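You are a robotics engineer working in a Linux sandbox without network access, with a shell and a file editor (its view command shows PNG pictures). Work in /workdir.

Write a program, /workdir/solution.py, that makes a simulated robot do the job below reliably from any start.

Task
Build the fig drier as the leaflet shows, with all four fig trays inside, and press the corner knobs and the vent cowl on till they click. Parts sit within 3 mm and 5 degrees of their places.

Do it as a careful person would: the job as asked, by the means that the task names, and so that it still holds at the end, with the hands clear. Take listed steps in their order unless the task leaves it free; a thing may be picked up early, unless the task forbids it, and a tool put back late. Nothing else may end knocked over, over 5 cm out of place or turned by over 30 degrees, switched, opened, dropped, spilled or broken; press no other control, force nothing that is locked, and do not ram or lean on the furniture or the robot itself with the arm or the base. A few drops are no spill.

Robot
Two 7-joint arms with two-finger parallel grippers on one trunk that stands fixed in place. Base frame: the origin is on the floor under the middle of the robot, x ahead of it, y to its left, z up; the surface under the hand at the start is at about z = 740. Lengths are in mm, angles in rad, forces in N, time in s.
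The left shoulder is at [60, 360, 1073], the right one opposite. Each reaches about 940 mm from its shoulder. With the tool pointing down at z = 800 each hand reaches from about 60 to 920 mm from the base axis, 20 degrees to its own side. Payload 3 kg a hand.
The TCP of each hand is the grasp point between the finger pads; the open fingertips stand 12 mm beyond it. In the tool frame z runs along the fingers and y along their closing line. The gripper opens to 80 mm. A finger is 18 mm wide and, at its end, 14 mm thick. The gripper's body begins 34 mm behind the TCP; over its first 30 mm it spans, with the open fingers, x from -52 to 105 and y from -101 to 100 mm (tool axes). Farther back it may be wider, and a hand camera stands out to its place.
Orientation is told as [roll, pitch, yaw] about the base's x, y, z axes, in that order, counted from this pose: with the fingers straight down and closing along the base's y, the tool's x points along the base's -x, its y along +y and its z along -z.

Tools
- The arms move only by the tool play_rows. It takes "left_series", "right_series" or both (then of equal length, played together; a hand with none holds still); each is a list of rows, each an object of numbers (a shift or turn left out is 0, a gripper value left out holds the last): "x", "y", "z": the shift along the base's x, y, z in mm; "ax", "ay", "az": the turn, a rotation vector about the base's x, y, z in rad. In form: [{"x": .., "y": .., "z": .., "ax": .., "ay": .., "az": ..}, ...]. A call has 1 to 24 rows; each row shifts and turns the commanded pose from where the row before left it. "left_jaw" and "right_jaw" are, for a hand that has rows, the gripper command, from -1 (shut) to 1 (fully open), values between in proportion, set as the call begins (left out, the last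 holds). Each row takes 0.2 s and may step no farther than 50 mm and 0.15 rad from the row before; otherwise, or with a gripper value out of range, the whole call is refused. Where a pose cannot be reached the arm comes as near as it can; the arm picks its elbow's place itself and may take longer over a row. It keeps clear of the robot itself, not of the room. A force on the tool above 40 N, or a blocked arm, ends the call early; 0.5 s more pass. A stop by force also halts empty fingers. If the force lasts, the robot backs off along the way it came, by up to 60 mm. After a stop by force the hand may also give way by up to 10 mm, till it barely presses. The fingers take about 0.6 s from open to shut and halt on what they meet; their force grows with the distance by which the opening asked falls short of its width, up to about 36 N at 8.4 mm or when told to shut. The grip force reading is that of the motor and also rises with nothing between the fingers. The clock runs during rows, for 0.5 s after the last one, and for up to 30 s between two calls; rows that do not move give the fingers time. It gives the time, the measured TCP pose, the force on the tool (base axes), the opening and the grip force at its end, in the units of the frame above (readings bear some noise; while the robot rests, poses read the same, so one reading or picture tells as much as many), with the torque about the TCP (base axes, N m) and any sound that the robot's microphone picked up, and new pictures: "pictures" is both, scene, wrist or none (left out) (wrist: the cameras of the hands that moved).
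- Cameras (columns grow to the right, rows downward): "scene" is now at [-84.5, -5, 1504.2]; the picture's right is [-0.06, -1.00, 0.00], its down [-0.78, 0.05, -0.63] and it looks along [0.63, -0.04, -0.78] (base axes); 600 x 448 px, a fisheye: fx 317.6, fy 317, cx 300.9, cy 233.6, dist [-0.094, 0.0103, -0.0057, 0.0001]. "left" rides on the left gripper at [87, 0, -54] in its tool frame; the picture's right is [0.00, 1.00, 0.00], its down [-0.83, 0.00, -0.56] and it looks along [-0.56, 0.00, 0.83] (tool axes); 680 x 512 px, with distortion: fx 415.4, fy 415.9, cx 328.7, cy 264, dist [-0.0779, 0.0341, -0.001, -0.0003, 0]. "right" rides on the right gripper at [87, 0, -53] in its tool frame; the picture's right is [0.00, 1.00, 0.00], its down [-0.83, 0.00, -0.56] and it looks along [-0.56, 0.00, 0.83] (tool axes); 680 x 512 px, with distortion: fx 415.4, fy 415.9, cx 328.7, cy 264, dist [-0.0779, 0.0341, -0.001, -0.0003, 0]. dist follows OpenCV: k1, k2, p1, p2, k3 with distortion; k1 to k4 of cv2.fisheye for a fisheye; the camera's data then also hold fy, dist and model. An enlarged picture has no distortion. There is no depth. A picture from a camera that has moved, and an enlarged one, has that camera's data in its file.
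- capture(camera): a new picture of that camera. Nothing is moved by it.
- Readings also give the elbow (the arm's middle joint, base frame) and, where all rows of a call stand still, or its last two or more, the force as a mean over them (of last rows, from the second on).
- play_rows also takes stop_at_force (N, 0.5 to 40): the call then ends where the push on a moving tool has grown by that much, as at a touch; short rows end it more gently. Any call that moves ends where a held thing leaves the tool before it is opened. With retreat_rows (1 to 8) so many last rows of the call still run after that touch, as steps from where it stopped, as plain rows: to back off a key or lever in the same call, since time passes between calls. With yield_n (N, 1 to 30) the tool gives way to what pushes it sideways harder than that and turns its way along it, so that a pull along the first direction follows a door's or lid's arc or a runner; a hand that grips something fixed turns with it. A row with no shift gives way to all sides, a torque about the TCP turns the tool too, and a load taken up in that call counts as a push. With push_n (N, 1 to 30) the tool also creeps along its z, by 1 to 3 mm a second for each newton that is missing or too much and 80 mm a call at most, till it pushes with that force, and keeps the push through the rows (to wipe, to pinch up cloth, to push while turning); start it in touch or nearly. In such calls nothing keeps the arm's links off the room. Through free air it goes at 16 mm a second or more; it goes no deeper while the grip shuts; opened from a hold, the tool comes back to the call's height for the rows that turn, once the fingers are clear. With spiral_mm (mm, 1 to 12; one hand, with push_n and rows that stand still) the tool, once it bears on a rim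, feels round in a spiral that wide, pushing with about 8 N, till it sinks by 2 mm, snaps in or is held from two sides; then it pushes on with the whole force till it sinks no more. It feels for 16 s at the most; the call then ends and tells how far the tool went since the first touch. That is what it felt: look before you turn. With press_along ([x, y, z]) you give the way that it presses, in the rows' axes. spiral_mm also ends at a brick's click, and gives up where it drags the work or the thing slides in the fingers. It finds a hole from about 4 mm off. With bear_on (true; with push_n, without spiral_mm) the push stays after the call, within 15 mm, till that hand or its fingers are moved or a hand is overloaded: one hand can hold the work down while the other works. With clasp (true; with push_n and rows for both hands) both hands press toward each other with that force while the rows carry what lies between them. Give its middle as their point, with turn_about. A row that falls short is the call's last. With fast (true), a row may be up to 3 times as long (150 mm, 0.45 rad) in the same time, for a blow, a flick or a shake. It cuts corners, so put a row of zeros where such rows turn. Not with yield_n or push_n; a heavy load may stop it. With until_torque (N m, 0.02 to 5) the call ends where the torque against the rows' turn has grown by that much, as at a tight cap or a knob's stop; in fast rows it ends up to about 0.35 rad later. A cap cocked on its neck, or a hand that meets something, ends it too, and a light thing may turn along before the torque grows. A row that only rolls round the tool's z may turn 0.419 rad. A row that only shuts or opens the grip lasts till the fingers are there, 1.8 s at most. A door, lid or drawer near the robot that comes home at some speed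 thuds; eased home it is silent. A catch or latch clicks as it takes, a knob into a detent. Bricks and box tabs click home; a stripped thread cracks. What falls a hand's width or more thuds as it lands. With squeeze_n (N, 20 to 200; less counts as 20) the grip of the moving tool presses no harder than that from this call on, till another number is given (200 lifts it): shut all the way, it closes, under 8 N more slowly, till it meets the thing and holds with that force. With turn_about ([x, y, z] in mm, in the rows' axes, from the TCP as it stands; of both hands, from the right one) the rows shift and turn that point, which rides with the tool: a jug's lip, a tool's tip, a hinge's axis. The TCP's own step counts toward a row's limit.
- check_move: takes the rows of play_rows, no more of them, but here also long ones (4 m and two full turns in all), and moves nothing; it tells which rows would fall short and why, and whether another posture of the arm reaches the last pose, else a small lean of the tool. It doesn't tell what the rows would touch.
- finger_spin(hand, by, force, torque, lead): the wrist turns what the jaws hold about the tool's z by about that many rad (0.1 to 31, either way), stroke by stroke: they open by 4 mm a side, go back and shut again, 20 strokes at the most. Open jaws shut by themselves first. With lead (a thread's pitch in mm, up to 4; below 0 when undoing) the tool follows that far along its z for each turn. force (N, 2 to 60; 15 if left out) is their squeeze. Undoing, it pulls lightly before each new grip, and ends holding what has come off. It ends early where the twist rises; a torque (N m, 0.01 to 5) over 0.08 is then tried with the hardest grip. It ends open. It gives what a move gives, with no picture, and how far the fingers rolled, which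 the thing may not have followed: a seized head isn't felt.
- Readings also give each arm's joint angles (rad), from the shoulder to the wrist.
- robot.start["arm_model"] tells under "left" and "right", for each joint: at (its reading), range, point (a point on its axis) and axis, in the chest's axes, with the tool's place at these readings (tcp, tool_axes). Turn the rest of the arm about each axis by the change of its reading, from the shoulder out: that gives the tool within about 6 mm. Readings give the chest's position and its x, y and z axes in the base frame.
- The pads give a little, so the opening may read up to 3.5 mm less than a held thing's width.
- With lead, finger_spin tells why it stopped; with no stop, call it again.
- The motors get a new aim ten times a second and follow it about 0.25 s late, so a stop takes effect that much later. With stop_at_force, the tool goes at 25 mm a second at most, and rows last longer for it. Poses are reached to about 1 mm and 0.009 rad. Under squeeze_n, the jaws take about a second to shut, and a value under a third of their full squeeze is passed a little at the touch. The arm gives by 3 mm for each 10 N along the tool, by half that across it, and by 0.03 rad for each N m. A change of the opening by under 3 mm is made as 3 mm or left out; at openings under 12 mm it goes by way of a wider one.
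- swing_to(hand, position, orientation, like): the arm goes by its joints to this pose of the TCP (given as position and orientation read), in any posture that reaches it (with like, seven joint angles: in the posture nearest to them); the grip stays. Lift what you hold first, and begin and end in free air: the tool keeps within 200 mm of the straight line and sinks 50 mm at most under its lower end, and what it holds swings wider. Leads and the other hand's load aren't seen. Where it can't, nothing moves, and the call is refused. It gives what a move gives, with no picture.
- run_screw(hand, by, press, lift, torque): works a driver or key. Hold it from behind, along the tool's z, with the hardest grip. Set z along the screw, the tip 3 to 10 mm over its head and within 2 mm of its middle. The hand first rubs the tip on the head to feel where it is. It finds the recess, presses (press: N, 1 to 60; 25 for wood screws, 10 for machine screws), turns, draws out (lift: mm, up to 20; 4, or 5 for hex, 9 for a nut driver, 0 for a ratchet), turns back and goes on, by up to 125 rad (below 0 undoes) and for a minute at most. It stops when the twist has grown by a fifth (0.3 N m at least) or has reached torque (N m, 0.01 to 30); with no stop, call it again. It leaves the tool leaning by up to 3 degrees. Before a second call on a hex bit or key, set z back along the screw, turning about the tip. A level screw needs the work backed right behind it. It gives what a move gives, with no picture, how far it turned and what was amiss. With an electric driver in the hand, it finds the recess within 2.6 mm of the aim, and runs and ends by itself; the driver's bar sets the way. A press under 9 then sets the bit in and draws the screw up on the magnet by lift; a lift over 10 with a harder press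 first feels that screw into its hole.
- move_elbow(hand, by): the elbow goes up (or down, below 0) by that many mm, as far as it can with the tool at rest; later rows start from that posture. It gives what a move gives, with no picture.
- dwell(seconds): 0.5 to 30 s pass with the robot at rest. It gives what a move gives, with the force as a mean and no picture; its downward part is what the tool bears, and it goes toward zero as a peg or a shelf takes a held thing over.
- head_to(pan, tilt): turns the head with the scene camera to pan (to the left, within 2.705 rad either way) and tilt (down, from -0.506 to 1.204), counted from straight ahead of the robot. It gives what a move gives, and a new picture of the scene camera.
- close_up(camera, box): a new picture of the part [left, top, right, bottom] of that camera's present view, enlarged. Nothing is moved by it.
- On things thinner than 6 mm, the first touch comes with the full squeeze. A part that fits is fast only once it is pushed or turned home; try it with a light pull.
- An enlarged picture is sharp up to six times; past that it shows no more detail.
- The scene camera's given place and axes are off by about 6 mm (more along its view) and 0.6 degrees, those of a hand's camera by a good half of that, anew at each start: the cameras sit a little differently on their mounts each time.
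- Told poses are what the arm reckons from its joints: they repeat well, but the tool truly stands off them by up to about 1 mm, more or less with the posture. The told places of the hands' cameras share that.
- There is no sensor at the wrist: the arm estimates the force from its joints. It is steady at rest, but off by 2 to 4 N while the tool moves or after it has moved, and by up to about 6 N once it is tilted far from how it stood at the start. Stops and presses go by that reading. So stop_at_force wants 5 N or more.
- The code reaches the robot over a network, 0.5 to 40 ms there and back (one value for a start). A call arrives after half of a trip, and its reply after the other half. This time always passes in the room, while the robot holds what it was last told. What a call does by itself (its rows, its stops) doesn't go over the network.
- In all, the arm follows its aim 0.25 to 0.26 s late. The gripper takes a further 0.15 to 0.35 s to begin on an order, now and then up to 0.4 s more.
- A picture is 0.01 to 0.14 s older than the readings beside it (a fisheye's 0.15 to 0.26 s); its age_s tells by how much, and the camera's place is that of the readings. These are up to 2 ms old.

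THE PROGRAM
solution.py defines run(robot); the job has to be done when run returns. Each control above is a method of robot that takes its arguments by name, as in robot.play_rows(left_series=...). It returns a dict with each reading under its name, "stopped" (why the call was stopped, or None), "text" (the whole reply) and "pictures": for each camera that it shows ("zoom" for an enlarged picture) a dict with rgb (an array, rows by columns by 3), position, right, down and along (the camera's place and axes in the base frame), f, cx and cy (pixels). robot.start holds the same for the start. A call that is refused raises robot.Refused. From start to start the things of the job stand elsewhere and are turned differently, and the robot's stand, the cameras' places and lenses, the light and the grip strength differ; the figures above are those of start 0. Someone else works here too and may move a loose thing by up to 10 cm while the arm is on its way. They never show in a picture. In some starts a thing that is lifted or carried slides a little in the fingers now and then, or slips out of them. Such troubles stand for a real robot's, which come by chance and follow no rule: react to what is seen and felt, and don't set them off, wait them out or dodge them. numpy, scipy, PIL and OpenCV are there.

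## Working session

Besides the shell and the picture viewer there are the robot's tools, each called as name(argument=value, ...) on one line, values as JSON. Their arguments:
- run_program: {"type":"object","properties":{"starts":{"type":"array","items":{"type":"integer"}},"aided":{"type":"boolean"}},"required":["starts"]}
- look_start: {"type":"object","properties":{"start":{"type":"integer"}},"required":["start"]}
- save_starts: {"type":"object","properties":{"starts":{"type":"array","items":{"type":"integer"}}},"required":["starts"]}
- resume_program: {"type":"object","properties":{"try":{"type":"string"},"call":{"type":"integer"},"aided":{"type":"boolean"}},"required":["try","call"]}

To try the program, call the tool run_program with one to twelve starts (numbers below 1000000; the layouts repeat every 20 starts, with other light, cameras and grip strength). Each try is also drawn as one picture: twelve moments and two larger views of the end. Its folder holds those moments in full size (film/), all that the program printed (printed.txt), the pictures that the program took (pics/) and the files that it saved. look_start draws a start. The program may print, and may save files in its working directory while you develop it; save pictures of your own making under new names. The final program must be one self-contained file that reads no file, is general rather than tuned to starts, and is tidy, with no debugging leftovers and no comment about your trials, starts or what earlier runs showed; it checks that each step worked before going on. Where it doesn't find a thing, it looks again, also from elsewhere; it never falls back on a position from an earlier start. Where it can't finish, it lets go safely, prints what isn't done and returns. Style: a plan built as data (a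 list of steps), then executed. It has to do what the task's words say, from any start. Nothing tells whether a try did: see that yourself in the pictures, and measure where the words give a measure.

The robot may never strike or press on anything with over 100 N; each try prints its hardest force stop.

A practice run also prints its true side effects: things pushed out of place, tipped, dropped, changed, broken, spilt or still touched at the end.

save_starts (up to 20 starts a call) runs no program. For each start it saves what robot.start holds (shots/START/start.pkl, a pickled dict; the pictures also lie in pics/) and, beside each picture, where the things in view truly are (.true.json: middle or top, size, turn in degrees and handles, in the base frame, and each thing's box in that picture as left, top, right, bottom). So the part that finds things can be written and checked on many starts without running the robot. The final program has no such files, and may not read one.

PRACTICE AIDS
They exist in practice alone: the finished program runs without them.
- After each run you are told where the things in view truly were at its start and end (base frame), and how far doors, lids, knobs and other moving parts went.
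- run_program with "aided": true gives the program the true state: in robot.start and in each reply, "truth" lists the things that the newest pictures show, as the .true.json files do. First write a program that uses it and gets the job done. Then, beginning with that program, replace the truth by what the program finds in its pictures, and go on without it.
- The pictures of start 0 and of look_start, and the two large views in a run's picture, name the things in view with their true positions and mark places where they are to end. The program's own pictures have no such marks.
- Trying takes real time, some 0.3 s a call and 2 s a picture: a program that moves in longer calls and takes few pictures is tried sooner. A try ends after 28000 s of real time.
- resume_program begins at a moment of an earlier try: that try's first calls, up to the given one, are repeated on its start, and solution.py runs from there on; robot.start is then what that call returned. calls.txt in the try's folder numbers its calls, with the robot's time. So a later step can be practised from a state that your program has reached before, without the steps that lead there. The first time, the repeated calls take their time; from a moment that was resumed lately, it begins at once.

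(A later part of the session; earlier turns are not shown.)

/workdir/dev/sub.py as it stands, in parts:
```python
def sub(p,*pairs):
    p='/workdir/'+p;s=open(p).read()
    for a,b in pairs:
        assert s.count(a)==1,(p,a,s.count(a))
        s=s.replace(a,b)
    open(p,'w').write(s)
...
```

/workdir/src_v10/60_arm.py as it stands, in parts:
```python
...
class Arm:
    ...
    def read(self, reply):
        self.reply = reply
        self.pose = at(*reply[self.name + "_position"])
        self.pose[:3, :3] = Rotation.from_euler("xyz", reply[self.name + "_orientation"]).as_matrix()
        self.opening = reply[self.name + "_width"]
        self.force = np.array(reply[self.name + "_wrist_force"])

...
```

```bash
cd /workdir && cat src/50_kinds.py | head -150
```

```text
# ---------------------------------------------------------------- the parts of the kit

CLEAR_SIGHT = 0.42


@dataclass(eq=False)
class Grip:
    """A way to hold a part."""
    pose: np.ndarray          # the hand's, in the part's frame
    width: float              # between the fingers
    opening: int              # of the fingers as they come to it
    seats: bool = False       # whether the part can be built in from it
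    pinch: bool = False       # whether just the fingertips get hold
    rough: np.ndarray = None  # how the part lay, if it is only to be set down like that elsewhere
    sway: float = 0.0         # by which the hand is rolled as it comes; the part then swings into line with it
    cost: float = 0.0

    @property
    def coming(self):
        return self.pose @ rolled(self.sway)


@dataclass(eq=False)
class Kind:
    """How a kind of part looks, how it is held and how it goes in."""
    name: str
    count: int
    shape: Shape
    marks: list = None                           # its colours, if it stands on the table
    core: list = None                            # and those by which it is found when it has fallen
    flips: list = field(default_factory=lambda: [IDENTITY])  # turns that leave the latter much the same
    spins: int = 2                               # in how many turns about its z it is just the same
    spacing: float = 150.0                       # how near two of them can lie
    grips: list = field(default_factory=list)
    colours: tuple = ()                          # that tell its true edges from others
    play: tuple = (3.0, 0.8, 3.0, 0.02, 0.05, 0.01)  # in the fingers, along and about the hand's axes
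    entries: list = field(default_factory=list)  # ways into its seat: its poses, counted from the seat
    hover: np.ndarray = field(default_factory=lambda: at(z=12))  # where it waits, counted from the way's start
    last: np.ndarray = field(default_factory=at)  # its pose as it is let go, counted from the seat
    clear_sight: float = CLEAR_SIGHT             # the least agreement in a hand's camera
    least_agreement: float = 0.25                # and in a search
    least_merit: float = 0.1
    room: float = 10.0                           # that it needs beside the drier to be picked up

    def __post_init__(self):
        body = Shape(meshes=hand_shape(80).boxes[6:])
        self.grips = [grip for grip in self.grips if not body.escape(grip.pose, grip.pose[:3, 2], self.shape.skin, 3.0)]

    @property
    def round(self):
        return self.spins > 4

    @property
    def middle(self):
        return self.shape.bounds.mean(0)

    @property
    def top(self):
        """The middle of the face by which it is pressed down."""
        return UP * self.shape.skin[np.abs(self.shape.skin[:, :2]).max(1) < 20, 2].max()

    def spun(self, pose):
        return [pose @ at(yaw=turn) for turn in turns(self.spins)]

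    def twins(self, pose):
        """The poses in which the part is just the same: a screen is so even upside down."""
        return self.spun(pose) + (self.spun(pose @ at(z=SCREEN_HEIGHT) @ rolled(math.pi)) if self.shape is SCREEN else [])

    def flipped(self, pose):
        """Poses about the same middle that are easily taken for this one."""
        centre = pose @ at(*self.middle)
        centre = at(*centre[:3, 3]) if self.round else centre @ inverse(self.flips[0])
        return [centre @ flip @ at(*-self.middle) for flip in self.flips]


def leaning(grips, seating=0.0):
    """The grips, and the same with the hand leaning about the fingers' closing line, which gives more reach."""
    return grips + [Grip(backed(grip.pose, 6 * size) @ pitched(lean), grip.width, grip.opening,
                         seats=size <= seating, cost=grip.cost + 200 * size)
                    for size in (0.1, 0.2, 0.3, 0.4, 0.5) for lean in (size, -size) for grip in grips]


def round_grips(height, reach, width):
    """Across the axis at this height, from straight above to straight below."""
    return [Grip(backed(at(z=height) @ pitched(lean), reach + min(3.5, 6 * abs(lean))), width, width + 20,
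                 seats=abs(lean) < 0.31, cost=200 * abs(lean)) for lean in 0.15 * np.arange(-20, 22)]


def rail_grips(offsets, height, width, seating=0.0):
    """Across the top rail, from its middle toward the camera's end."""
    return leaning([Grip(at(0, side * offset, height, -side * QUARTER), width, width + 22, seats=True, cost=2 * offset)
                    for offset in offsets for side in (1, -1)], seating)


def side_grips(x, y, width):
    """Across the thickness of an upright side: to take it from the other hand, or from where it leans on something."""
    def across(heights, spare, cost):
        return [Grip(at(x, side * y, z) @ rolled(-side * QUARTER) @ at(yaw=yaw), width, width + spare, cost=cost)
                for z in heights for side in (1, -1) for yaw in (QUARTER, -QUARTER)]

    return across((40, 70), 26, 100) + leaning(across((45, 70, 95), 12, 250))


def pinches(face, x, bars):
    """Across bars (y, z, width, whether upright) from the face toward +x or -x, with the fingertips at x."""
    return [Grip(backed(at(x, y, z) @ pitched(face * QUARTER) @ at(yaw=turn + QUARTER * (not standing)) @ pitched(lean),
                        FINGERTIP + 6 * abs(lean)),
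                 width, width + 14, pinch=True, cost=200 + 0.3 * math.hypot(y, z - 70) + 1000 * abs(lean))
            for y, z, width, standing in bars for turn in (0, math.pi) for lean in (0.0, 0.2, -0.2, 0.4, -0.4)]


def straight_entry(height, depth):
    return [[at(z=height + 3), at(z=height - depth)]]


def leaning_entry(side):
    """A screen has no chamfer: one corner dips into its groove, then the edge, then the screen is set upright."""
    return [at(side * across, along, FRAME_HEIGHT - depth) @ motion([0, 0, 0, -rake, side * lean, 0]) @ at(-4 * side, -77)
            for across, along, depth, lean, rake in ((2.0, 75.0, -3.0, 0.2, 0.03), (2.0, 75.0, 2.0, 0.2, 0.03),
                                                     (2.0, 78.2, 2.0, 0.2, 0.03), (2.0, 78.2, 2.0, 0.2, 0.0),
                                                     (4.7, 78.0, 2.5, 0.2, 0.0), (4.7, 77.5, 4.5, 0.1, 0.0),
                                                     (4.2, 77.0, 8.0, 0.0, 0.0))]


def toppled(*tilts):
    return [IDENTITY, pitched(math.pi)] + [at(yaw=yaw) @ pitched(tilt) for tilt in tilts for yaw in turns(10)]


FLAT_FLIPS = [pitched(QUARTER) @ rolled(roll) @ at(yaw=yaw) for roll in turns(4) for yaw in turns(2)]
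TRAY_GRIPS = leaning([Grip(at(0, 57, 17, yaw), TRAY_WALL, 28, seats=True) for yaw in (0, math.pi)]) \
    + [Grip(at(0, 57, 17 + 14 * sway, yaw), TRAY_WALL, 22, sway=-sway * math.cos(yaw), cost=400 * sway)
       for sway in (0.1, 0.2, 0.3) for yaw in (0, math.pi)]
PEG_GRIPS = leaning([Grip(at(0, y, FRAME_HEIGHT + FINGERTIP + 1.5, yaw), 9, 23, seats=True, cost=500)
                     for y in (POST_Y, -POST_Y) for yaw in (0, math.pi)], 0.4)
FRAME_GRIPS = (rail_grips((20, 40), 136, 16, 0.4) + side_grips(2, 78, 20) + PEG_GRIPS
               + pinches(-1, -3.5, [(y, z, 24, True) for y in (68, -68) for z in (30, 70, 110)] + [(0, 135, 14, False)])
               + pinches(1, 13, [(y, z, 38, False) for y in (0, 35, -35) for z in (29, 61, 93)]))
SCREEN_BARS = [(y, z, 13, True) for y in (70.5, -70.5) for z in (30, 70, 110)] \
    + [(y, z, 13, False) for y in (0, 40, -40) for z in (6.5, 133.5)]
CORNER_GRIPS = leaning([Grip(at(0, y, SCREEN_HEIGHT, yaw), 8, 20, cost=300) for y, yaw in both(62, QUARTER)])
SCREEN_GRIPS = rail_grips((0, 15, 30), 140, 8) + side_grips(0, 77, 8) + CORNER_GRIPS + pinches(1, 1.5, SCREEN_BARS)
ROUND_PLAY = (1.0, 0.8, 1.5, 0.005, 0.03, 0.005)

BASES = Kind("drier base", 1, BASE, BASE_MARKS, BASE_MARKS[:4])
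RACKS = Kind("rack", 1, RACK, RACK_MARKS, least_agreement=0.1, least_merit=0.04)
ROOFS = Kind("drier roof", 1, ROOF, ROOF_MARKS, ROOF_MARKS[:2] + ROOF_MARKS[3:], [IDENTITY, at(yaw=QUARTER)],
             grips=leaning([Grip(at(z=22.5, yaw=yaw), 36, 60, seats=True) for yaw in (0, QUARTER)]),
             play=(1.0, 0.8, 2.0, 0.02, 0.05, 0.05), entries=straight_entry(PEG_ABOVE, 6))
TRAYS = Kind("fig tray", 4, TRAY, TRAY_MARKS, TRAY_CORE, [IDENTITY, at(yaw=QUARTER)], spacing=100, grips=TRAY_GRIPS,
             play=(3.0, 0.8, 3.0, 0.05, 0.05, 0.02), entries=[[at(y=152, z=4), at(y=112, z=4)]],
```

```bash
cd /workdir && tail -30 runs/054_start90/log.txt | cut -c1-250; ls runs/054_start90 | head -30; cat dev/mk.sh
```

```text
20   fit calibrate_hand<calibrate ROOF q=0.79 [638.7 -174.4 745.0 -0.1 -0.0 92.7] d [-5.2 -8.5 1.3 -0.1 0.0 -0.0] true [634.0, -170.0] z740.0 yaw-87.0 tilt0
20   fit calibrate_hand<calibrate ROOF q=0.92 [638.8 -174.3 745.2 -0.5 -0.1 92.7] d [0.0 -0.2 0.2 -0.3 0.2 0.0] true [634.0, -170.0] z740.0 yaw-87.0 tilt0
20 ===== 2 calibrate the left hand's camera 67s
21 cross<withdraw r t41.7 23 [-338.2 -443.2   81.3] -> [330.5, -618.7, 1050.7] [0.004, -0.005, 0.002] F [-0.8, -0.3, -1.1] w 80.0  
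22 move_elbow r t42.8 [330.8, -618.0, 1050.6] [-127.2, -485.1, 1310.1] [-2.854, 0.888, 2.204, 2.587, -0.709, 1.272, -0.169] 
23 swing_to r t48.6 [330.5, -617.7, 1051.0] [-27.0, -330.2, 1386.2] [-0.531, -0.529, -0.22, 2.635, -0.129, 1.03, -0.649] 
24 cross<travel l t52.1 11 [ 226.6 -291.7  -78.2] -> [557.0, 328.6, 971.9] [0.0, 0.0, 0.0] F [0.1, 0.3, -2.6] w 80.0  
25   fit candidates<visit TRAY q=0.74 [625.6 324.5 746.9 -0.3 0.0 154.0] d [4.3 2.1 6.9 -0.0 0.2 0.1] true [628.0, 323.0] z740.0 yaw-26.0 tilt0
26 calibrate_hand<calibrate l t53.8 1 [29.4 -2.7 -1.5] -> [586.4, 324.9, 970.7] [0.0, 0.0, 0.0] F [-0.6, 0.2, -1.6] w 80.0  
27   fit calibrate_hand<calibrate TRAY q=0.65 [625.0 324.5 748.1 -0.1 0.1 154.0] d [0.6 0.3 1.2 0.0 0.0 -0.0] true [628.0, 323.0] z740.0 yaw-26.0 tilt0
27   fit calibrate_hand<calibrate TRAY q=0.66 [625.0 324.5 748.1 -0.2 0.4 154.0] d [-0.0 0.0 -0.0 0.2 0.1 -0.0] true [628.0, 323.0] z740.0 yaw-26.0 tilt0
28 calibrate_hand<calibrate l t56.5 9 [ 23.7 -36.4  -0.3] -> [609.5, 289.1, 970.3] [0.006, -0.004, 1.199] F [0.0, -0.2, -0.9] w 80.0  
29   fit calibrate_hand<calibrate TRAY q=0.54 [623.7 319.7 748.0 0.0 0.1 154.0] d [-0.4 5.2 1.1 0.1 -0.0 -0.0] true [628.0, 323.0] z740.0 yaw-26.0 tilt0
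29   fit calibrate_hand<calibrate TRAY q=0.65 [623.7 319.5 748.2 0.1 0.3 154.0] d [-0.0 0.2 0.2 0.2 -0.0 -0.0] true [628.0, 323.0] z740.0 yaw-26.0 tilt0
30 calibrate_hand<calibrate l t59.8 12 [67.  36.8 -2.3] -> [677.0, 326.4, 967.7] [-0.007, 0.399, -0.001] F [-1.5, -2.4, -1.6] w 80.0  
31   fit calibrate_hand<calibrate TRAY q=0.62 [628.3 324.9 748.7 -0.0 0.0 154.0] d [-2.3 -1.5 1.8 0.0 0.0 0.0] true [628.0, 323.0] z740.0 yaw-26.0 tilt0
31   fit calibrate_hand<calibrate TRAY q=0.63 [628.3 324.9 748.7 -0.2 0.2 154.0] d [-0.0 0.0 0.0 0.1 0.2 0.0] true [628.0, 323.0] z740.0 yaw-26.0 tilt0
32 calibrate_hand<calibrate l t64.0 15 [-50.   37.3   2.7] -> [626.9, 364.3, 971.0] [0.003, 0.002, -1.569] F [-0.6, -0.4, -2.4] w 80.0  
33   fit calibrate_hand<calibrate TRAY q=0.61 [631.3 323.9 748.5 -0.0 -0.0 154.0] d [-5.3 -2.0 1.6 -0.0 0.0 -0.0] true [628.0, 323.0] z740.0 yaw-26.0 tilt0
33   fit calibrate_hand<calibrate TRAY q=0.62 [631.3 324.0 748.4 -0.1 0.0 154.0] d [-0.0 -0.0 -0.0 0.0 0.1 -0.0] true [628.0, 323.0] z740.0 yaw-26.0 tilt0
34 calibrate_hand<calibrate l t66.3 7 [ -4.2 -45.2   2.7] -> [623.0, 318.8, 973.5] [0.002, 0.203, -2.299] F [0.9, 0.3, -2.2] w 80.0  
35   fit calibrate_hand<calibrate TRAY q=0.65 [631.6 320.0 749.0 0.0 -0.0 154.0] d [-7.3 1.4 2.1 -0.0 -0.0 -0.0] true [628.0, 323.0] z740.0 yaw-26.0 tilt0
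35   fit calibrate_hand<calibrate TRAY q=0.68 [631.6 320.0 749.0 0.5 0.0 154.0] d [0.0 0.0 -0.0 0.1 -0.3 -0.0] true [628.0, 323.0] z740.0 yaw-26.0 tilt0
36 calibrate_hand<calibrate l t68.6 7 [41.7  9.9 -3.1] -> [664.9, 328.1, 970.5] [-0.004, 0.0, -3.004] F [0.9, 0.4, -2.6] w 80.0  
37   fit calibrate_hand<calibrate TRAY q=0.62 [631.5 318.3 748.7 0.1 -0.0 154.0] d [-8.0 3.0 1.8 -0.0 -0.0 0.0] true [628.0, 323.0] z740.0 yaw-26.0 tilt0
37   fit calibrate_hand<calibrate TRAY q=0.64 [631.4 318.2 748.5 0.4 -0.1 154.0] d [0.1 0.1 -0.2 -0.0 -0.3 -0.0] true [628.0, 323.0] z740.0 yaw-26.0 tilt0
37 ===== 3 take stock of the parts 113s
38 cross<withdraw l t75.0 23 [-334.9  291.9   79.5] -> [331.7, 620.5, 1050.0] [0.0, -0.003, 0.0] F [-0.9, 0.0, -1.6] w 80.0  
42   fit candidates<calibrate_head ROOF q=0.89 [625.4 -166.2 738.8 0.3 0.1 93.1] d [-0.5 -1.2 -0.9 0.2 -0.1 0.7] true [634.0, -170.0] z740.0 yaw-87.0 tilt0
42   fit candidates<calibrate_head TRAY q=0.87 [617.2 327.9 738.9 0.2 0.0 154.3] d [-0.2 -0.2 -0.9 0.1 -0.1 0.3] true [628.0, 323.0] z740.0 yaw-26.0 tilt0
calls.txt
film
film.png
log.txt
o0008_ROOF0.jpg
o0025_TRAY0.jpg
pics
printed.txt
solution.py
state00.pkl
state01.pkl
state02.pkl
state03.pkl
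#!/bin/bash
# usage: [DROPS="dict(frame=.5,screen=.5,tray=.2,roof=.3,knob=.3,cowl=.5,most=4,rows=(2,30))"] [SEED=n] mk.sh [stop step] [state file]   |  mk.sh final
cd /workdir
if [ "$1" = final ]; then cat src/*.py > solution.py; else
( cat src/*.py dev/trace.py; echo "STOP, DROPS, SEED, LIMIT = ${1:-99}, ${DROPS:-None}, ${SEED:-0}, ${LIMIT:-99999}"; if [ -n "$2" ]; then echo "RESUME = '/workdir/$2'"; else echo "RESUME = None"; fi ) > solution.py; fi
python3 -m py_compile solution.py && rm -rf __pycache__
```

```bash
cd /workdir && sed -n 150,200p src/50_kinds.py; echo ------; tail -5 runs/054_start90/printed.txt | cut -c1-300; tail -5 runs/054_start90/calls.txt | cut -c1-300; cat src/72_scout.py
```

```text
             play=(3.0, 0.8, 3.0, 0.05, 0.05, 0.02), entries=[[at(y=152, z=4), at(y=112, z=4)]],
             hover=at(y=22, z=12), last=at(y=42))
KNOBS = Kind("corner knob", 4, KNOB, KNOB_MARKS, KNOB_CORE, toppled(QUARTER, 2.45), 24, 24, round_grips(10, 5, 22),
             ROUND_PLAY, straight_entry(PEG_ABOVE - ROOF_HEIGHT, 5), clear_sight=0.3, least_merit=0.2, room=55)
COWLS = Kind("vent cowl", 1, COWL, COWL_MARKS, COWL_CORE, toppled(0.5, 1.2, 2.7), 24, 40, round_grips(25, 3, 42),
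             ROUND_PLAY, straight_entry(SPIGOT, 5), clear_sight=0.3, least_merit=0.12, room=45)
FRAMES = Kind("side frame", 2, FRAME, None, FRAME_CORE, FLAT_FLIPS, 1, grips=FRAME_GRIPS,
              entries=straight_entry(PEG_BELOW, 6))
SCREENS = Kind("fly screen", 2, SCREEN, None, SCREEN_CORE, FLAT_FLIPS[:4:2], grips=SCREEN_GRIPS, colours=SCREEN_CORE,
               entries=[leaning_entry(1), leaning_entry(-1)])
LARGE, SMALL = (ROOFS, BASES, RACKS, TRAYS), (KNOBS, COWLS)

# Where the parts belong, in the base's frame; its +y is the front.
EAVES = BASE_HEIGHT + FRAME_HEIGHT
NEAR_SEAT, FAR_SEAT = at(-POST_X, 0, BASE_HEIGHT), at(POST_X, 0, BASE_HEIGHT, math.pi)
BACK_SEAT, FRONT_SEAT = (at(0, y, BASE_HEIGHT, QUARTER) for y in (-GROOVE_Y, GROOVE_Y))
TRAY_SEATS = [at(z=BASE_HEIGHT + top) for top in RUNNER_TOPS]
ROOF_SEAT = at(z=EAVES)
KNOB_SEATS = [at(x, y, EAVES + ROOF_HEIGHT) for x, y in both(POST_X, POST_Y)]
COWL_SEAT = at(z=EAVES + COLLAR_TOP - SPIGOT)
SEATS = {FRAMES: [NEAR_SEAT, FAR_SEAT], SCREENS: [BACK_SEAT, FRONT_SEAT], TRAYS: TRAY_SEATS, ROOFS: [ROOF_SEAT],
         KNOBS: KNOB_SEATS, COWLS: [COWL_SEAT], BASES: []}


@dataclass(eq=False)
class Part:
    """A part with its last known pose."""
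    kind: Kind
    pose: np.ndarray
    holder: object = None     # the rack or the base that it sits in
    seat: np.ndarray = None   # its pose on that holder
    lost: bool = False        # it is no longer at its pose and has to be looked for
    stray: bool = False       # it was lost and may lie any way up
    doubts: int = 0           # how often it was not to be had at its pose
    searches: int = 0         # how often it was looked for in vain
    clicked: bool = False

    def points(self):
        return moved(self.pose, self.kind.shape.skin)

    def note(self, pose):
        """Notes a new pose, turned as like the old one as the part's symmetry allows."""
        turn = yaw_of(inverse(pose) @ self.pose)
        self.pose = pose @ at(yaw=turn if self.kind.round else turn - wrapped(turn, 2 * math.pi / self.kind.spins))


------
38 75.0 s play_rows
39 76.0 s head_to
40 76.1 s close_up
41 76.1 s close_up
42 76.2 s close_up
# ---------------------------------------------------------------- looking

# How far off a pose may be, along and about its own axes.
ON_A_PLANE = (6.0, 6.0, 0.7, 0.002, 0.002, 0.06)
IN_THE_RACK = (3.0, 3.0, 1.0, 0.005, 0.02, 0.02)
ON_RUNNERS = (1.0, 3.0, 0.3, 0.003, 0.003, 0.01)
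LOOSELY_SEATED = (3.0, 3.0, 3.0, 0.02, 0.02, 0.02)
MOVED = (60.0, 60.0, 0.7, 0.002, 0.002, 0.2)
ANYHOW = (8.0, 8.0, 8.0, 0.12, 0.12, 0.12)
SWUNG = (5.0, 5.0, 5.0, 0.2, 0.2, 0.2)
DRIER_PLAY = (3.0, 3.0, 0.7, 0.003, 0.003, 0.02)
BETWEEN_THE_ARMS = (1.2, 1.2, 1.2, 0.002, 0.002, 0.003)
MOST_SEARCHES = 3


class Scout(Bench):
    """Finds the parts and measures them."""

    def __init__(self, robot):
        super().__init__(robot)
        self.head_error = IDENTITY

    # Looking over the table

    def head_views(self):
        self.park()
        lens = View(self.robot.head_to(pan=0.0, tilt=0.8)["pictures"]["scene"], self.head_error)
        boxes = [lens.box_around(around(at(AREA[:, 0].mean(), y, self.table_z), 230, 60)) for y in (440, 0, -440)]
        return [View(self.robot.close_up(camera="scene", box=box)["pictures"]["zoom"], self.head_error)
                for box in boxes]

    @staticmethod
    def is_taken(kind, pose, others):
        """Whether a part of this kind could not stand there for the others."""
        core = moved(pose, circle(0.2 * kind.spacing, 0.0))
        return any(other.kind.shape.gap(moved(inverse(other.pose), core)) < 0 for other in others)

    def candidates(self, views, kind, low, high, others, blockers=()):
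        """The places at which the views show a part of this kind on the table, the likeliest first."""
        shape, found = FULL_RACK if kind is RACKS else kind.shape, []
        for guess, alike in search(views, kind, np.maximum(low, AREA[0]), np.minimum(high, AREA[1]), self.table_z):
            if not self.is_taken(kind, guess, others):
                starts = [(0, shift, 0, 0, 0, 0) for shift in (-20, -10, 0, 10, 20)] if kind is RACKS else (None,)
                pose, agreement = fit(views, shape, guess, ON_A_PLANE, blockers, starts=starts)
                if agreement > kind.least_agreement:
                    found.append((upright(pose), alike * agreement))
        return [pose for pose, merit in sorted(found, key=lambda entry: -entry[1]) if merit > kind.least_merit]

    def enter(self, views, kinds):
        """Notes the parts in the views that are still missing; a small one only if a close look bears it out."""
        for kind in kinds:
            missing = len(self.all_of(kind)) < kind.count
            for pose in self.candidates(views, kind, *AREA, self.parts) if missing else ():
                if len(self.all_of(kind)) < kind.count and not self.is_taken(kind, pose, self.parts):
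                    if kind is BASES and pose[1, 1] < pose[0, 1]:
                        pose = pose @ at(yaw=math.pi)  # its front is the opening that faces the left arm
                    self.parts.append(part := Part(kind, pose))
                    if kind.round and not self.visit(self.nearer_arm(part), part):
                        self.parts.remove(part)
                    if kind is RACKS:
                        self.parts += [Part(FRAMES, pose @ seat, part, seat) for seat in FRAMES_IN_RACK]
                        self.parts += [Part(SCREENS, pose @ seat, part, seat) for seat in SCREENS_IN_RACK]

    def survey(self, views, needed):
        """Finds the parts in the head's views, and with the hands' cameras those needed that do not show there."""
        self.enter(views, needed)
        for arm, y, yaw in ((self.right, -440, 0), (self.right, -200, 0), (self.right, -560, 0.8),
                            (self.left, 0, -0.5), (self.left, 230, 0), (self.left, 480, 0)):
            for x in (700, 500):
                if any(len(self.all_of(kind)) < kind.count for kind in needed):
                    self.travel(arm, at(x, y, 1040, yaw))
                    self.enter([arm.look(around(at(x + 100, y, self.table_z), 400))], needed)
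        for kind in needed:
            if not self.all_of(kind):
                raise Setback(f"no {kind.name} was found")
            self.parts += [Part(kind, self.all_of(kind)[0].pose, lost=True) for _ in range(kind.count - len(self.all_of(kind)))]

    def free_area(self, views):
        """The corners of the piece of the table on which things can be set down."""
        pose, agreement = fit(views, TABLE, at(AREA[0, 0] + 5, 0, self.table_z), (10, 100, 0.7, 0.002, 0.002, 0.003),
                              starts=[(0, y, 0, 0, 0, 0) for y in range(-160, 161, 10)])
        corners = moved(pose, [(8, 635, 0), (8, -635, 0)]) if agreement > 1.4 * CLEAR_SIGHT else np.zeros((0, 3))
        points = np.vstack([self.obstacles(), corners])[:, :2]
        return np.array([points.min(0), np.minimum(points.max(0), AREA[1])])

    # Looking at one part

    def blockers(self, part, pose):
        return [(other.kind.shape, other.pose) for other in self.standing(part)
                if apart(other.pose, pose) < 420 and not other.lost and other.holder is not part]

    def sight(self, arm, part):
        """Measures a part at its last place; returns whether it is still there."""
        kind = part.kind
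        spread = ON_A_PLANE if self.is_on_table(part) else IN_THE_RACK if part.holder else LOOSELY_SEATED
        view = arm.look(surroundings(kind.shape, part.pose, 15))
        pose, agreement = fit([view], kind.shape, part.pose, spread, self.blockers(part, part.pose))
        least = CLEAR_SIGHT * (0.6 if part.stray and not self.is_on_table(part) else 1.0)
        shift = np.linalg.norm(moved(pose, kind.middle) - moved(part.pose, kind.middle))
        there = agreement > least and shift < (20 if part.stray and agreement > 1.5 * CLEAR_SIGHT else 7)
        if there:
            part.note(pose)
        return there

    def visit(self, arm, part, yaw=0.0):
        """Looks for a part from high up, where it is seen even if it has been moved; returns whether it was."""
        kind, spot = part.kind, part.pose[:2, 3]
        if part.holder:
            self.overlook(arm, part.holder, yaw)
            return True
        self.travel(arm, self.overhead(arm, at(*part.pose[:3, 3], yaw) @ at(x=-60)))
        view = arm.look(around(part.pose, np.linalg.norm(kind.shape.bounds[1, :2]) + 120, kind.top[2]))
        others = [other for other in self.standing(part) if apart(other.pose, part.pose) > kind.spacing / 2]
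        blockers = self.blockers(part, part.pose)
        poses = self.candidates([view], kind, spot - 125, spot + 125, others, blockers)
        if kind is COWLS:  # from above it may have just the table's colour
            pose, agreement = scan([view], kind.shape, part.pose, MOVED, blockers, count=40000)
            poses = [upright(pose)] if agreement > 1.2 * CLEAR_SIGHT else poses
        if poses:
            part.note(poses[0] if kind.count == 1 else min(poses, key=lambda pose: apart(pose, part.pose)))
        part.lost = not poses
        return bool(poses)

    def overlook(self, arm, holder, yaw=0.0):
        self.travel(arm, self.overhead(arm, arm.looking_at(moved(holder.pose, 90 * UP), 400, yaw)))
        self.locate(arm, holder)

    def locate(self, arm, holder):
        """Measures the rack or the drier as a whole, even if it has been moved, from elsewhere if need be."""
        shape, guess, mate = self.assembly(holder), upright(holder.pose, self.table_z), arm.mate
        blockers = self.blockers(holder, guess) + ([(mate.load.kind.shape, mate.held())] if mate.load else [])
        for yaw in (None, 1.0, 1.5):
            if yaw:
                self.cross(arm, self.overhead(arm, arm.looking_at(moved(guess, 90 * UP), 520, -yaw * arm.side, -0.3)))
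            views = [arm.look(surroundings(shape, guess, 90))]
            guesses = RACKS.spun(guess) if holder.kind is RACKS else [guess]
            guesses += [scan(views, shape, guess, spread, blockers, 40000)[0] for spread in (np.divide(MOVED, 2), MOVED)]
            pose, agreement = best_of(*(method(views, shape, upright(pose, self.table_z), ON_A_PLANE, blockers)
                                        for pose in guesses for method in (fit, scan)))
            if agreement > CLEAR_SIGHT * (1.0 if apart(pose, guess) < 20 else 1.25) \
                    and views[0].inside(views[0].pixels(moved(pose, shape.bounds.mean(0))), 60):
                return self.put_at(holder, pose)
        raise Setback(f"the {holder.kind.name} is not where it was")

    def fit_load(self, arm, views):
        """The held part's pose and its agreement, if it has slid no more than a little."""
        step, traces = adjust([(view, arm.load.kind.shape, ()) for view in views],
                              lambda step: [arm.pose @ motion(step) @ arm.lie] * len(views), arm.load.kind.play)
        return arm.pose @ motion(step) @ arm.lie, agreement_of(traces)

    def sight_load(self, arm):
        """Measures how the part lies in the hand."""
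        pose, agreement = self.fit_load(arm, [arm.look(surroundings(arm.load.kind.shape, arm.held(), 25))])
        if agreement > 0.7 * CLEAR_SIGHT:
            arm.lie = inverse(arm.pose) @ pose

    def examine_load(self, arm):
        """The same with the other hand's help, for a part that may have swung or been taken the wrong way round."""
        kind, guess = arm.load.kind, arm.held()
        views = [camera.look(surroundings(kind.shape, guess, 35)) for camera in (arm, arm.mate)]
        found = [self.fit_load(arm, views), scan(views, kind.shape, guess, SWUNG, (), 30000, kind.colours, arm.pose)]
        found += [scan(views, kind.shape, start, ANYHOW, (), 20000, kind.colours) for start in kind.flipped(guess)]
        pose, agreement = max(found, key=lambda result: result[1] + tint_of(views, kind.colours, result[0])
                              - 0.2 * min(0.25, misfit_of(result[0], guess)[1]))
        if agreement > CLEAR_SIGHT:
            arm.lie, arm.load.stray = inverse(arm.pose) @ pose, False
            if (misfit_of(pose, guess) > (45, 0.3)).any():
                arm.grip, arm.lie = min(itertools.product(kind.grips, kind.twins(arm.lie)),
                                        key=lambda pair: misfit_of(inverse(pair[1]), pair[0].pose) @ (1, 100))
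                raise Setback(f"the {kind.name} lies otherwise in the hand than it seemed to")

    def measure(self, arm, part):
        """Measures the drier and a part at it together, with both hands' cameras; returns the part's pose on the base."""
        watcher, kind, shape = arm.mate, part.kind, self.assembly(self.base)
        held, on_base = part is arm.load, inverse(self.base.pose) @ part.pose
        play = kind.play if held else ON_RUNNERS if kind is TRAYS else LOOSELY_SEATED
        guess, lie = (arm.held(), arm.lie) if held else (part.pose, IDENTITY)
        near = arm.look(surroundings(kind.shape, guess, 30))
        far = watcher.look(np.vstack([surroundings(shape, self.base.pose, 0), surroundings(kind.shape, guess, 0)]))

        def bearer(drier):
            return arm.pose if held else drier @ on_base

        def place(unknowns):
            base = upright(self.base.pose, self.table_z)
            drier, skew = base @ motion(unknowns[:6]), base @ motion(unknowns[12:]) @ inverse(base)
            pose = bearer(drier) @ motion(unknowns[6:12]) @ lie
            return drier, pose, skew @ drier, skew @ pose

        def attempt(start):
            drier, pose = place(start)[:2]
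            sights = [(view, *seen) for view in (near, far)
                      for seen in ((shape, [(kind.shape, pose)]), (kind.shape, [(shape, drier)]))]
            unknowns, traces = adjust(sights, place, (*DRIER_PLAY, *play, *BETWEEN_THE_ARMS), start=start)
            drier, pose = place(unknowns)[:2]
            buried = shape.share_of(moved(inverse(drier) @ pose, kind.shape.points))
            return agreement_of(traces[1::2]) - buried, agreement_of(traces[::2]), unknowns

        seen, drier_seen, unknowns = attempt(np.zeros(18))
        if drier_seen < 1.25 * CLEAR_SIGHT:
            self.locate(watcher, self.base)
            seen, drier_seen, unknowns = attempt(np.zeros(18))
        for spread in (np.divide(ANYHOW, 2), ANYHOW):
            if seen < (1.5 if held else 1.2) * kind.clear_sight:
                drier = place(unknowns)[0]
                slid = scan([near, far], kind.shape, bearer(drier) @ lie, spread, [(shape, drier)], 4000, kind.colours)[0]
                other = attempt(np.r_[unknowns[:6], step_of(inverse(bearer(drier)) @ slid @ inverse(lie)), unknowns[12:]])
                if other[0] > seen + (0.04 if held else 0.1):
                    seen, drier_seen, unknowns = other
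        if seen < kind.clear_sight or drier_seen < 0.7 * CLEAR_SIGHT:
            part.lost, part.stray = not held, True
            raise Setback(f"the {kind.name} is not seen at the drier")
        drier, pose, skewed, _ = place(unknowns)
        watcher.posture_error = inverse(far.told @ watcher.mount_error) @ drier @ inverse(skewed) @ far.pose
        self.put_at(self.base, drier)
        part.pose = pose
        if held:
            arm.lie = inverse(arm.pose) @ pose
        return inverse(drier) @ pose

    # Looking for a part that is lost

    def views_around(self, point, radius):
        """Pictures of what lies about a point, from all the sides that the hands can get to."""
        views, yaws = [], [2.8, 1.9, 0.95, 0.0, -0.95, -1.9, -2.8]
        for yaw in yaws if self.right.pose[1, 3] > -self.left.pose[1, 3] else yaws[::-1]:
            poses = {arm: self.overhead(arm, arm.looking_at(point, 380, yaw, -0.2)) for arm in self.arms}
            arm = max(self.arms, key=lambda arm: arm.reaches(poses[arm], -30) * (arm.slack(poses[arm]) + 30))
            if arm.reaches(poses[arm], -30):
                arm.set_jaws(80)
                self.travel(arm, poses[arm])
                views.append(arm.look(ball(radius, 0.0) + point))
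        return views

    def may_lie(self, part, pose):
        """Whether a pose is neither in the table, nor at the leaflet, nor that of another such part."""
        middle = moved(pose, part.kind.middle)
        return middle[2] > self.table_z and middle[0] < AREA[1, 0] + 10 \
            and all(np.linalg.norm(middle - moved(other.pose, part.kind.middle)) > 12
                    for other in self.standing(part) if other.kind is part.kind and not other.lost)

    def inspect(self, part, guess):
        """Looks closely at a place; returns whether the part lies there, about as guessed or turned over."""
        kind, before = part.kind, part.pose
        views = self.views_around(moved(guess, kind.middle), np.linalg.norm(kind.shape.bounds[1] - kind.middle) + 25)
        blockers = self.blockers(part, guess)
        if len(views) < 2:
            return False

        def rated(pose, agreement):
            points = moved(pose, kind.shape.points)
            sunk = (self.table_z - 1.5 - points[points[:, 0] > AREA[0, 0] + 10, 2]).max(initial=0.0)
            buried = sum((SLOTTED_RACK if shape is RACK else shape).share_of(moved(inverse(place), points))
                         for shape, place in blockers)
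            return pose, agreement + tint_of(views, kind.colours, pose, blockers) - 0.02 * sunk - buried

        pose, agreement = rated(*fit(views, kind.shape, guess, LOOSELY_SEATED, blockers))
        for _ in range(2):
            found = [scan(views, kind.shape, start, ANYHOW, blockers, 4000, kind.colours) for start in kind.flipped(pose)]
            pose, agreement = best_of((pose, agreement), *(rated(*result) for result in found))
        if agreement < CLEAR_SIGHT * (1.0 if kind.round or part.searches < 2 else 0.85) or not self.may_lie(part, pose):
            return False
        part.note(min(kind.twins(pose), key=lambda pose: apart(pose, before) + pose[2, 3]))  # it topples over its foot
        part.holder, part.lost, part.stray, part.doubts, part.searches = None, False, True, 0, 0
        return True

    def recover(self, part):
        """Finds a lost part: in the seat that it was at, near its last place or else anywhere on the table."""
        seats = sorted((self.base.pose @ seat for seat in SEATS[part.kind]), key=lambda pose: misfit_of(part.pose, pose)[0])
        if not part.searches and any(apart(part.pose, pose) < 70 and self.inspect(part, pose) for pose in seats[:1]):
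            return self.park()
        last = moved(part.pose, part.kind.middle)[:2]
        elsewhere = [np.array([AREA[:, 0].mean(), y]) for y in (-520, -180, 180, 520)]
        spots = [last, *sorted(elsewhere, key=lambda spot: np.linalg.norm(spot - last))]
        part.searches += 1
        for spot in spots if part.searches <= MOST_SEARCHES else ():
            views = self.views_around(np.r_[spot, self.table_z + 50], 260)
            if len(views) < 2:
                continue
            low, high = np.maximum(spot - 260, AREA[0] - 60), np.minimum(spot + 260, AREA[1] + 60)
            hunt = Hunt(views, self.blockers(part, at(*spot)), part.kind,
                        np.r_[low, self.table_z - CELL], np.r_[high, self.table_z + 310])
            if any(self.may_lie(part, guess) and self.inspect(part, guess) for guess in hunt.guesses(3 * part.searches)):
                return self.park()
        raise Setback(f"a {part.kind.name} is nowhere to be seen")

    def find(self, kind):
        """The parts of a kind that wait to be built in, after looking for all that is lost."""
        for part in self.standing():
            if part.lost:
                self.recover(part)
        return [part for part in self.standing() if part.kind is kind and part.holder is not self.base]

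    # Finding how the cameras truly sit

    def calibrate_hand(self, arm, part):
        """Finds how the hand's camera truly sits, from one part seen from several sides."""
        shape, guess, seen = part.kind.shape, part.pose, []
        for yaw, pitch in ((0, 0), (-1.2, 0), (0, 0.4), (1.57, 0), (2.3, 0.2), (3.0, 0)):
            arm.go(arm.looking_at(guess[:3, 3], 305, -arm.side * yaw, pitch))
            view = arm.look(moved(guess, 1.3 * shape.points))
            pose, _ = fit([view], shape, guess, (10, 10, 3, 0.001, 0.001, 0.03), reaches=(12, 8, 6, 4, 3, 2),
                          starts=[(x, y, 0, 0, 0, 0) for x in (-9, 0, 9) for y in (-9, 0, 9)])
            pose, agreement = fit([view], shape, pose, (5, 5, 5, 0.02, 0.02, 0.02), reaches=(2, *FINE))
            if agreement < part.kind.least_agreement:
                raise Setback(f"the {part.kind.name} was lost from sight")
            seen.append((view.told, inverse(view.pose) @ pose))

        def misfit(unknowns):
            back = inverse(guess @ at(*unknowns[6:]))
            errors = [step_of(back @ told @ motion(unknowns[:6]) @ local) for told, local in seen]
            return np.r_[(errors / np.array([0.3, 0.3, 0.4, 0.002, 0.002, 0.002])).ravel(),
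                         unknowns[:3] / 3, unknowns[3:6] / 0.005]

        result = least_squares(misfit, np.zeros(10), x_scale=[1, 1, 1, 0.01, 0.01, 0.01, 1, 1, 1, 0.01], loss="soft_l1")
        if np.abs(result.fun.reshape(-1, 6)[:, :3]).max() > 8:
            raise Setback(f"the views of the {part.kind.name} do not agree")
        arm.mount_error = motion(result.x[:6])
        part.pose = guess @ at(*result.x[6:])

    def calibrate_head(self, views, known):
        """Finds how the head's camera truly sits, from parts that the hands have measured."""
        pairs = []
        for part in known:
            spot = part.pose[:2, 3]
            for pose in self.candidates(views, part.kind, spot - 40, spot + 40, [])[:1]:
                turn = yaw_of(part.pose) - yaw_of(pose)
                corners = [(x, y, 10) for x, y in both(70, 60)]
                pairs.append((moved(pose @ at(yaw=turn - wrapped(turn, math.pi)), corners), moved(part.pose, corners)))
        if not pairs:
            raise Setback("the head's camera does not show what the hands saw")
        seen, true = (np.vstack(points) for points in zip(*pairs))
        view = views[1]
        told = view.told

        def rays(camera, points):
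            local = moved(inverse(camera), points)
            return local / np.linalg.norm(local, axis=1, keepdims=True)

        def misfit(step):
            camera = told @ motion(step)
            return np.r_[1000 * (rays(camera, true) - rays(view.pose, seen)).ravel(), step[:3] / 6, step[3:] / 0.01]

        step = least_squares(misfit, np.zeros(6), x_scale=[1, 1, 1, 0.001, 0.001, 0.001]).x
        self.head_error = motion(step)
        return [View(view.picture, self.head_error) for view in views]
```

```bash
cd /workdir && python3 - <<'E'
exec(open('dev/sub.py').read())
sub('src/50_kinds.py',
("    colours: tuple = ()                          # that tell its true edges from others\n",""),
("    room: float = 10.0                           # that it needs beside the drier to be picked up\n",
 "    room: float = 10.0                           # that it needs beside the drier to be picked up\n    colours: tuple = ()                          # that tell its true edges from others\n"))
E
sed -n 22,45p src/50_kinds.py; cat runs/054_start90/printed.txt | tail -20 | cut -c1-200; ls -la runs/054_start90 runs/054_start89 | head -40; free -m; time python3 dev/kin.py 0:2 2>&1 | tail -8 | cut -c1-200
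```

```text
@dataclass(eq=False)
class Kind:
    """How a kind of part looks, how it is held and how it goes in."""
    name: str
    count: int
    shape: Shape
    marks: list = None                           # its colours, if it stands on the table
    core: list = None                            # and those by which it is found when it has fallen
    flips: list = field(default_factory=lambda: [IDENTITY])  # turns that leave the latter much the same
    spins: int = 2                               # in how many turns about its z it is just the same
    spacing: float = 150.0                       # how near two of them can lie
    grips: list = field(default_factory=list)
    play: tuple = (3.0, 0.8, 3.0, 0.02, 0.05, 0.01)  # in the fingers, along and about the hand's axes
    entries: list = field(default_factory=list)  # ways into its seat: its poses, counted from the seat
    hover: np.ndarray = field(default_factory=lambda: at(z=12))  # where it waits, counted from the way's start
    last: np.ndarray = field(default_factory=at)  # its pose as it is let go, counted from the seat
    clear_sight: float = CLEAR_SIGHT             # the least agreement in a hand's camera
    least_agreement: float = 0.25                # and in a search
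    least_merit: float = 0.1
    room: float = 10.0                           # that it needs beside the drier to be picked up
    colours: tuple = ()                          # that tell its true edges from others

    def __post_init__(self):
runs/054_start89:
total 13804
drwxr-xr-x   4 agent agent    4096 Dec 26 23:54 .
drwxr-xr-x 159 agent agent    4096 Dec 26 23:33 ..
-rw-r--r--   1 agent agent   10340 Jan  1  1970 calls.txt
drwxr-xr-x   2 agent agent    4096 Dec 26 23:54 film
-rw-r--r--   1 agent agent 1464427 Jan  1  1970 film.png
-rw-r--r--   1 agent agent 2557534 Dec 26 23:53 hunt0474.pkl
-rw-r--r--   1 agent agent 2137177 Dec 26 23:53 insp0484.pkl
-rw-r--r--   1 agent agent   65305 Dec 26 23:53 log.txt
-rw-r--r--   1 agent agent   17648 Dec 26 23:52 lost0463.pkl
-rw-r--r--   1 agent agent  671430 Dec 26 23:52 measures.pkl
-rw-r--r--   1 agent agent   56458 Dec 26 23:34 o0008_ROOF0.jpg
-rw-r--r--   1 agent agent   56412 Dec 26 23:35 o0023_TRAY0.jpg
-rw-r--r--   1 agent agent   40196 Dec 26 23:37 o0044_KNOB0.jpg
-rw-r--r--   1 agent agent   44192 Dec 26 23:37 o0046_KNOB0.jpg
-rw-r--r--   1 agent agent   41695 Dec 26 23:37 o0048_KNOB0.jpg
-rw-r--r--   1 agent agent   39976 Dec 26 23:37 o0050_KNOB0.jpg
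-rw-r--r--   1 agent agent   51884 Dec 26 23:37 o0052_COWL0.jpg
-rw-r--r--   1 agent agent   69945 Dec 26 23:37 o0054_BASE0.jpg
-rw-r--r--   1 agent agent   63128 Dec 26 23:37 o0058_TRAY0.jpg
-rw-r--r--   1 agent agent   58284 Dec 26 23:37 o0062_TRAY0.jpg
-rw-r--r--   1 agent agent   52598 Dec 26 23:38 o0072_m_TRAY0.jpg
-rw-r--r--   1 agent agent   69802 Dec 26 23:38 o0081_BASE0.jpg
-rw-r--r--   1 agent agent   55803 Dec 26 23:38 o0086_TRAY0.jpg
-rw-r--r--   1 agent agent   60136 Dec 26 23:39 o0090_TRAY0.jpg
-rw-r--r--   1 agent agent   53453 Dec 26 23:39 o0099_m_TRAY0.jpg
-rw-r--r--   1 agent agent   69841 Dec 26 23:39 o0107_BASE0.jpg
-rw-r--r--   1 agent agent   71879 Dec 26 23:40 o0115_FRAME0.jpg
-rw-r--r--   1 agent agent   63849 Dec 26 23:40 o0124_m_FRAME0.jpg
-rw-r--r--   1 agent agent   57101 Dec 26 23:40 o0124_m_FRAME1.jpg
-rw-r--r--   1 agent agent   60198 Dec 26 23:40 o0129_m_FRAME0.jpg
-rw-r--r--   1 agent agent   57000 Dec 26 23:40 o0129_m_FRAME1.jpg
-rw-r--r--   1 agent agent   64846 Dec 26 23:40 o0134_m_FRAME0.jpg
-rw-r--r--   1 agent agent   59097 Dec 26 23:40 o0134_m_FRAME1.jpg
-rw-r--r--   1 agent agent   59351 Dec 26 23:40 o0140_FRAME0.jpg
-rw-r--r--   1 agent agent   68081 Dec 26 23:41 o0155_m_FRAME0.jpg
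-rw-r--r--   1 agent agent   63176 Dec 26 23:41 o0155_m_FRAME1.jpg
-rw-r--r--   1 agent agent   46303 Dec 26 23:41 o0164_FRAME0.jpg
-rw-r--r--   1 agent agent   50974 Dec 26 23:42 o0181_m_FRAME0.jpg
               total        used        free      shared  buff/cache   available
Mem:            3984         399        3396          13         452        3584
Swap:              0           0           0
0 FAIL 4: the fingers missed the corner knob 7s grips 0 ['4: the fingers missed the corner knob', '4: the fingers missed the corner knob'] 
1 FAIL 4: the fingers missed the fig tray 5s grips 0 ['4: the fingers missed the fig tray', '4: the fingers missed the fig tray'] 
real	0m13.557s
user	0m12.957s
sys	0m0.260s
```

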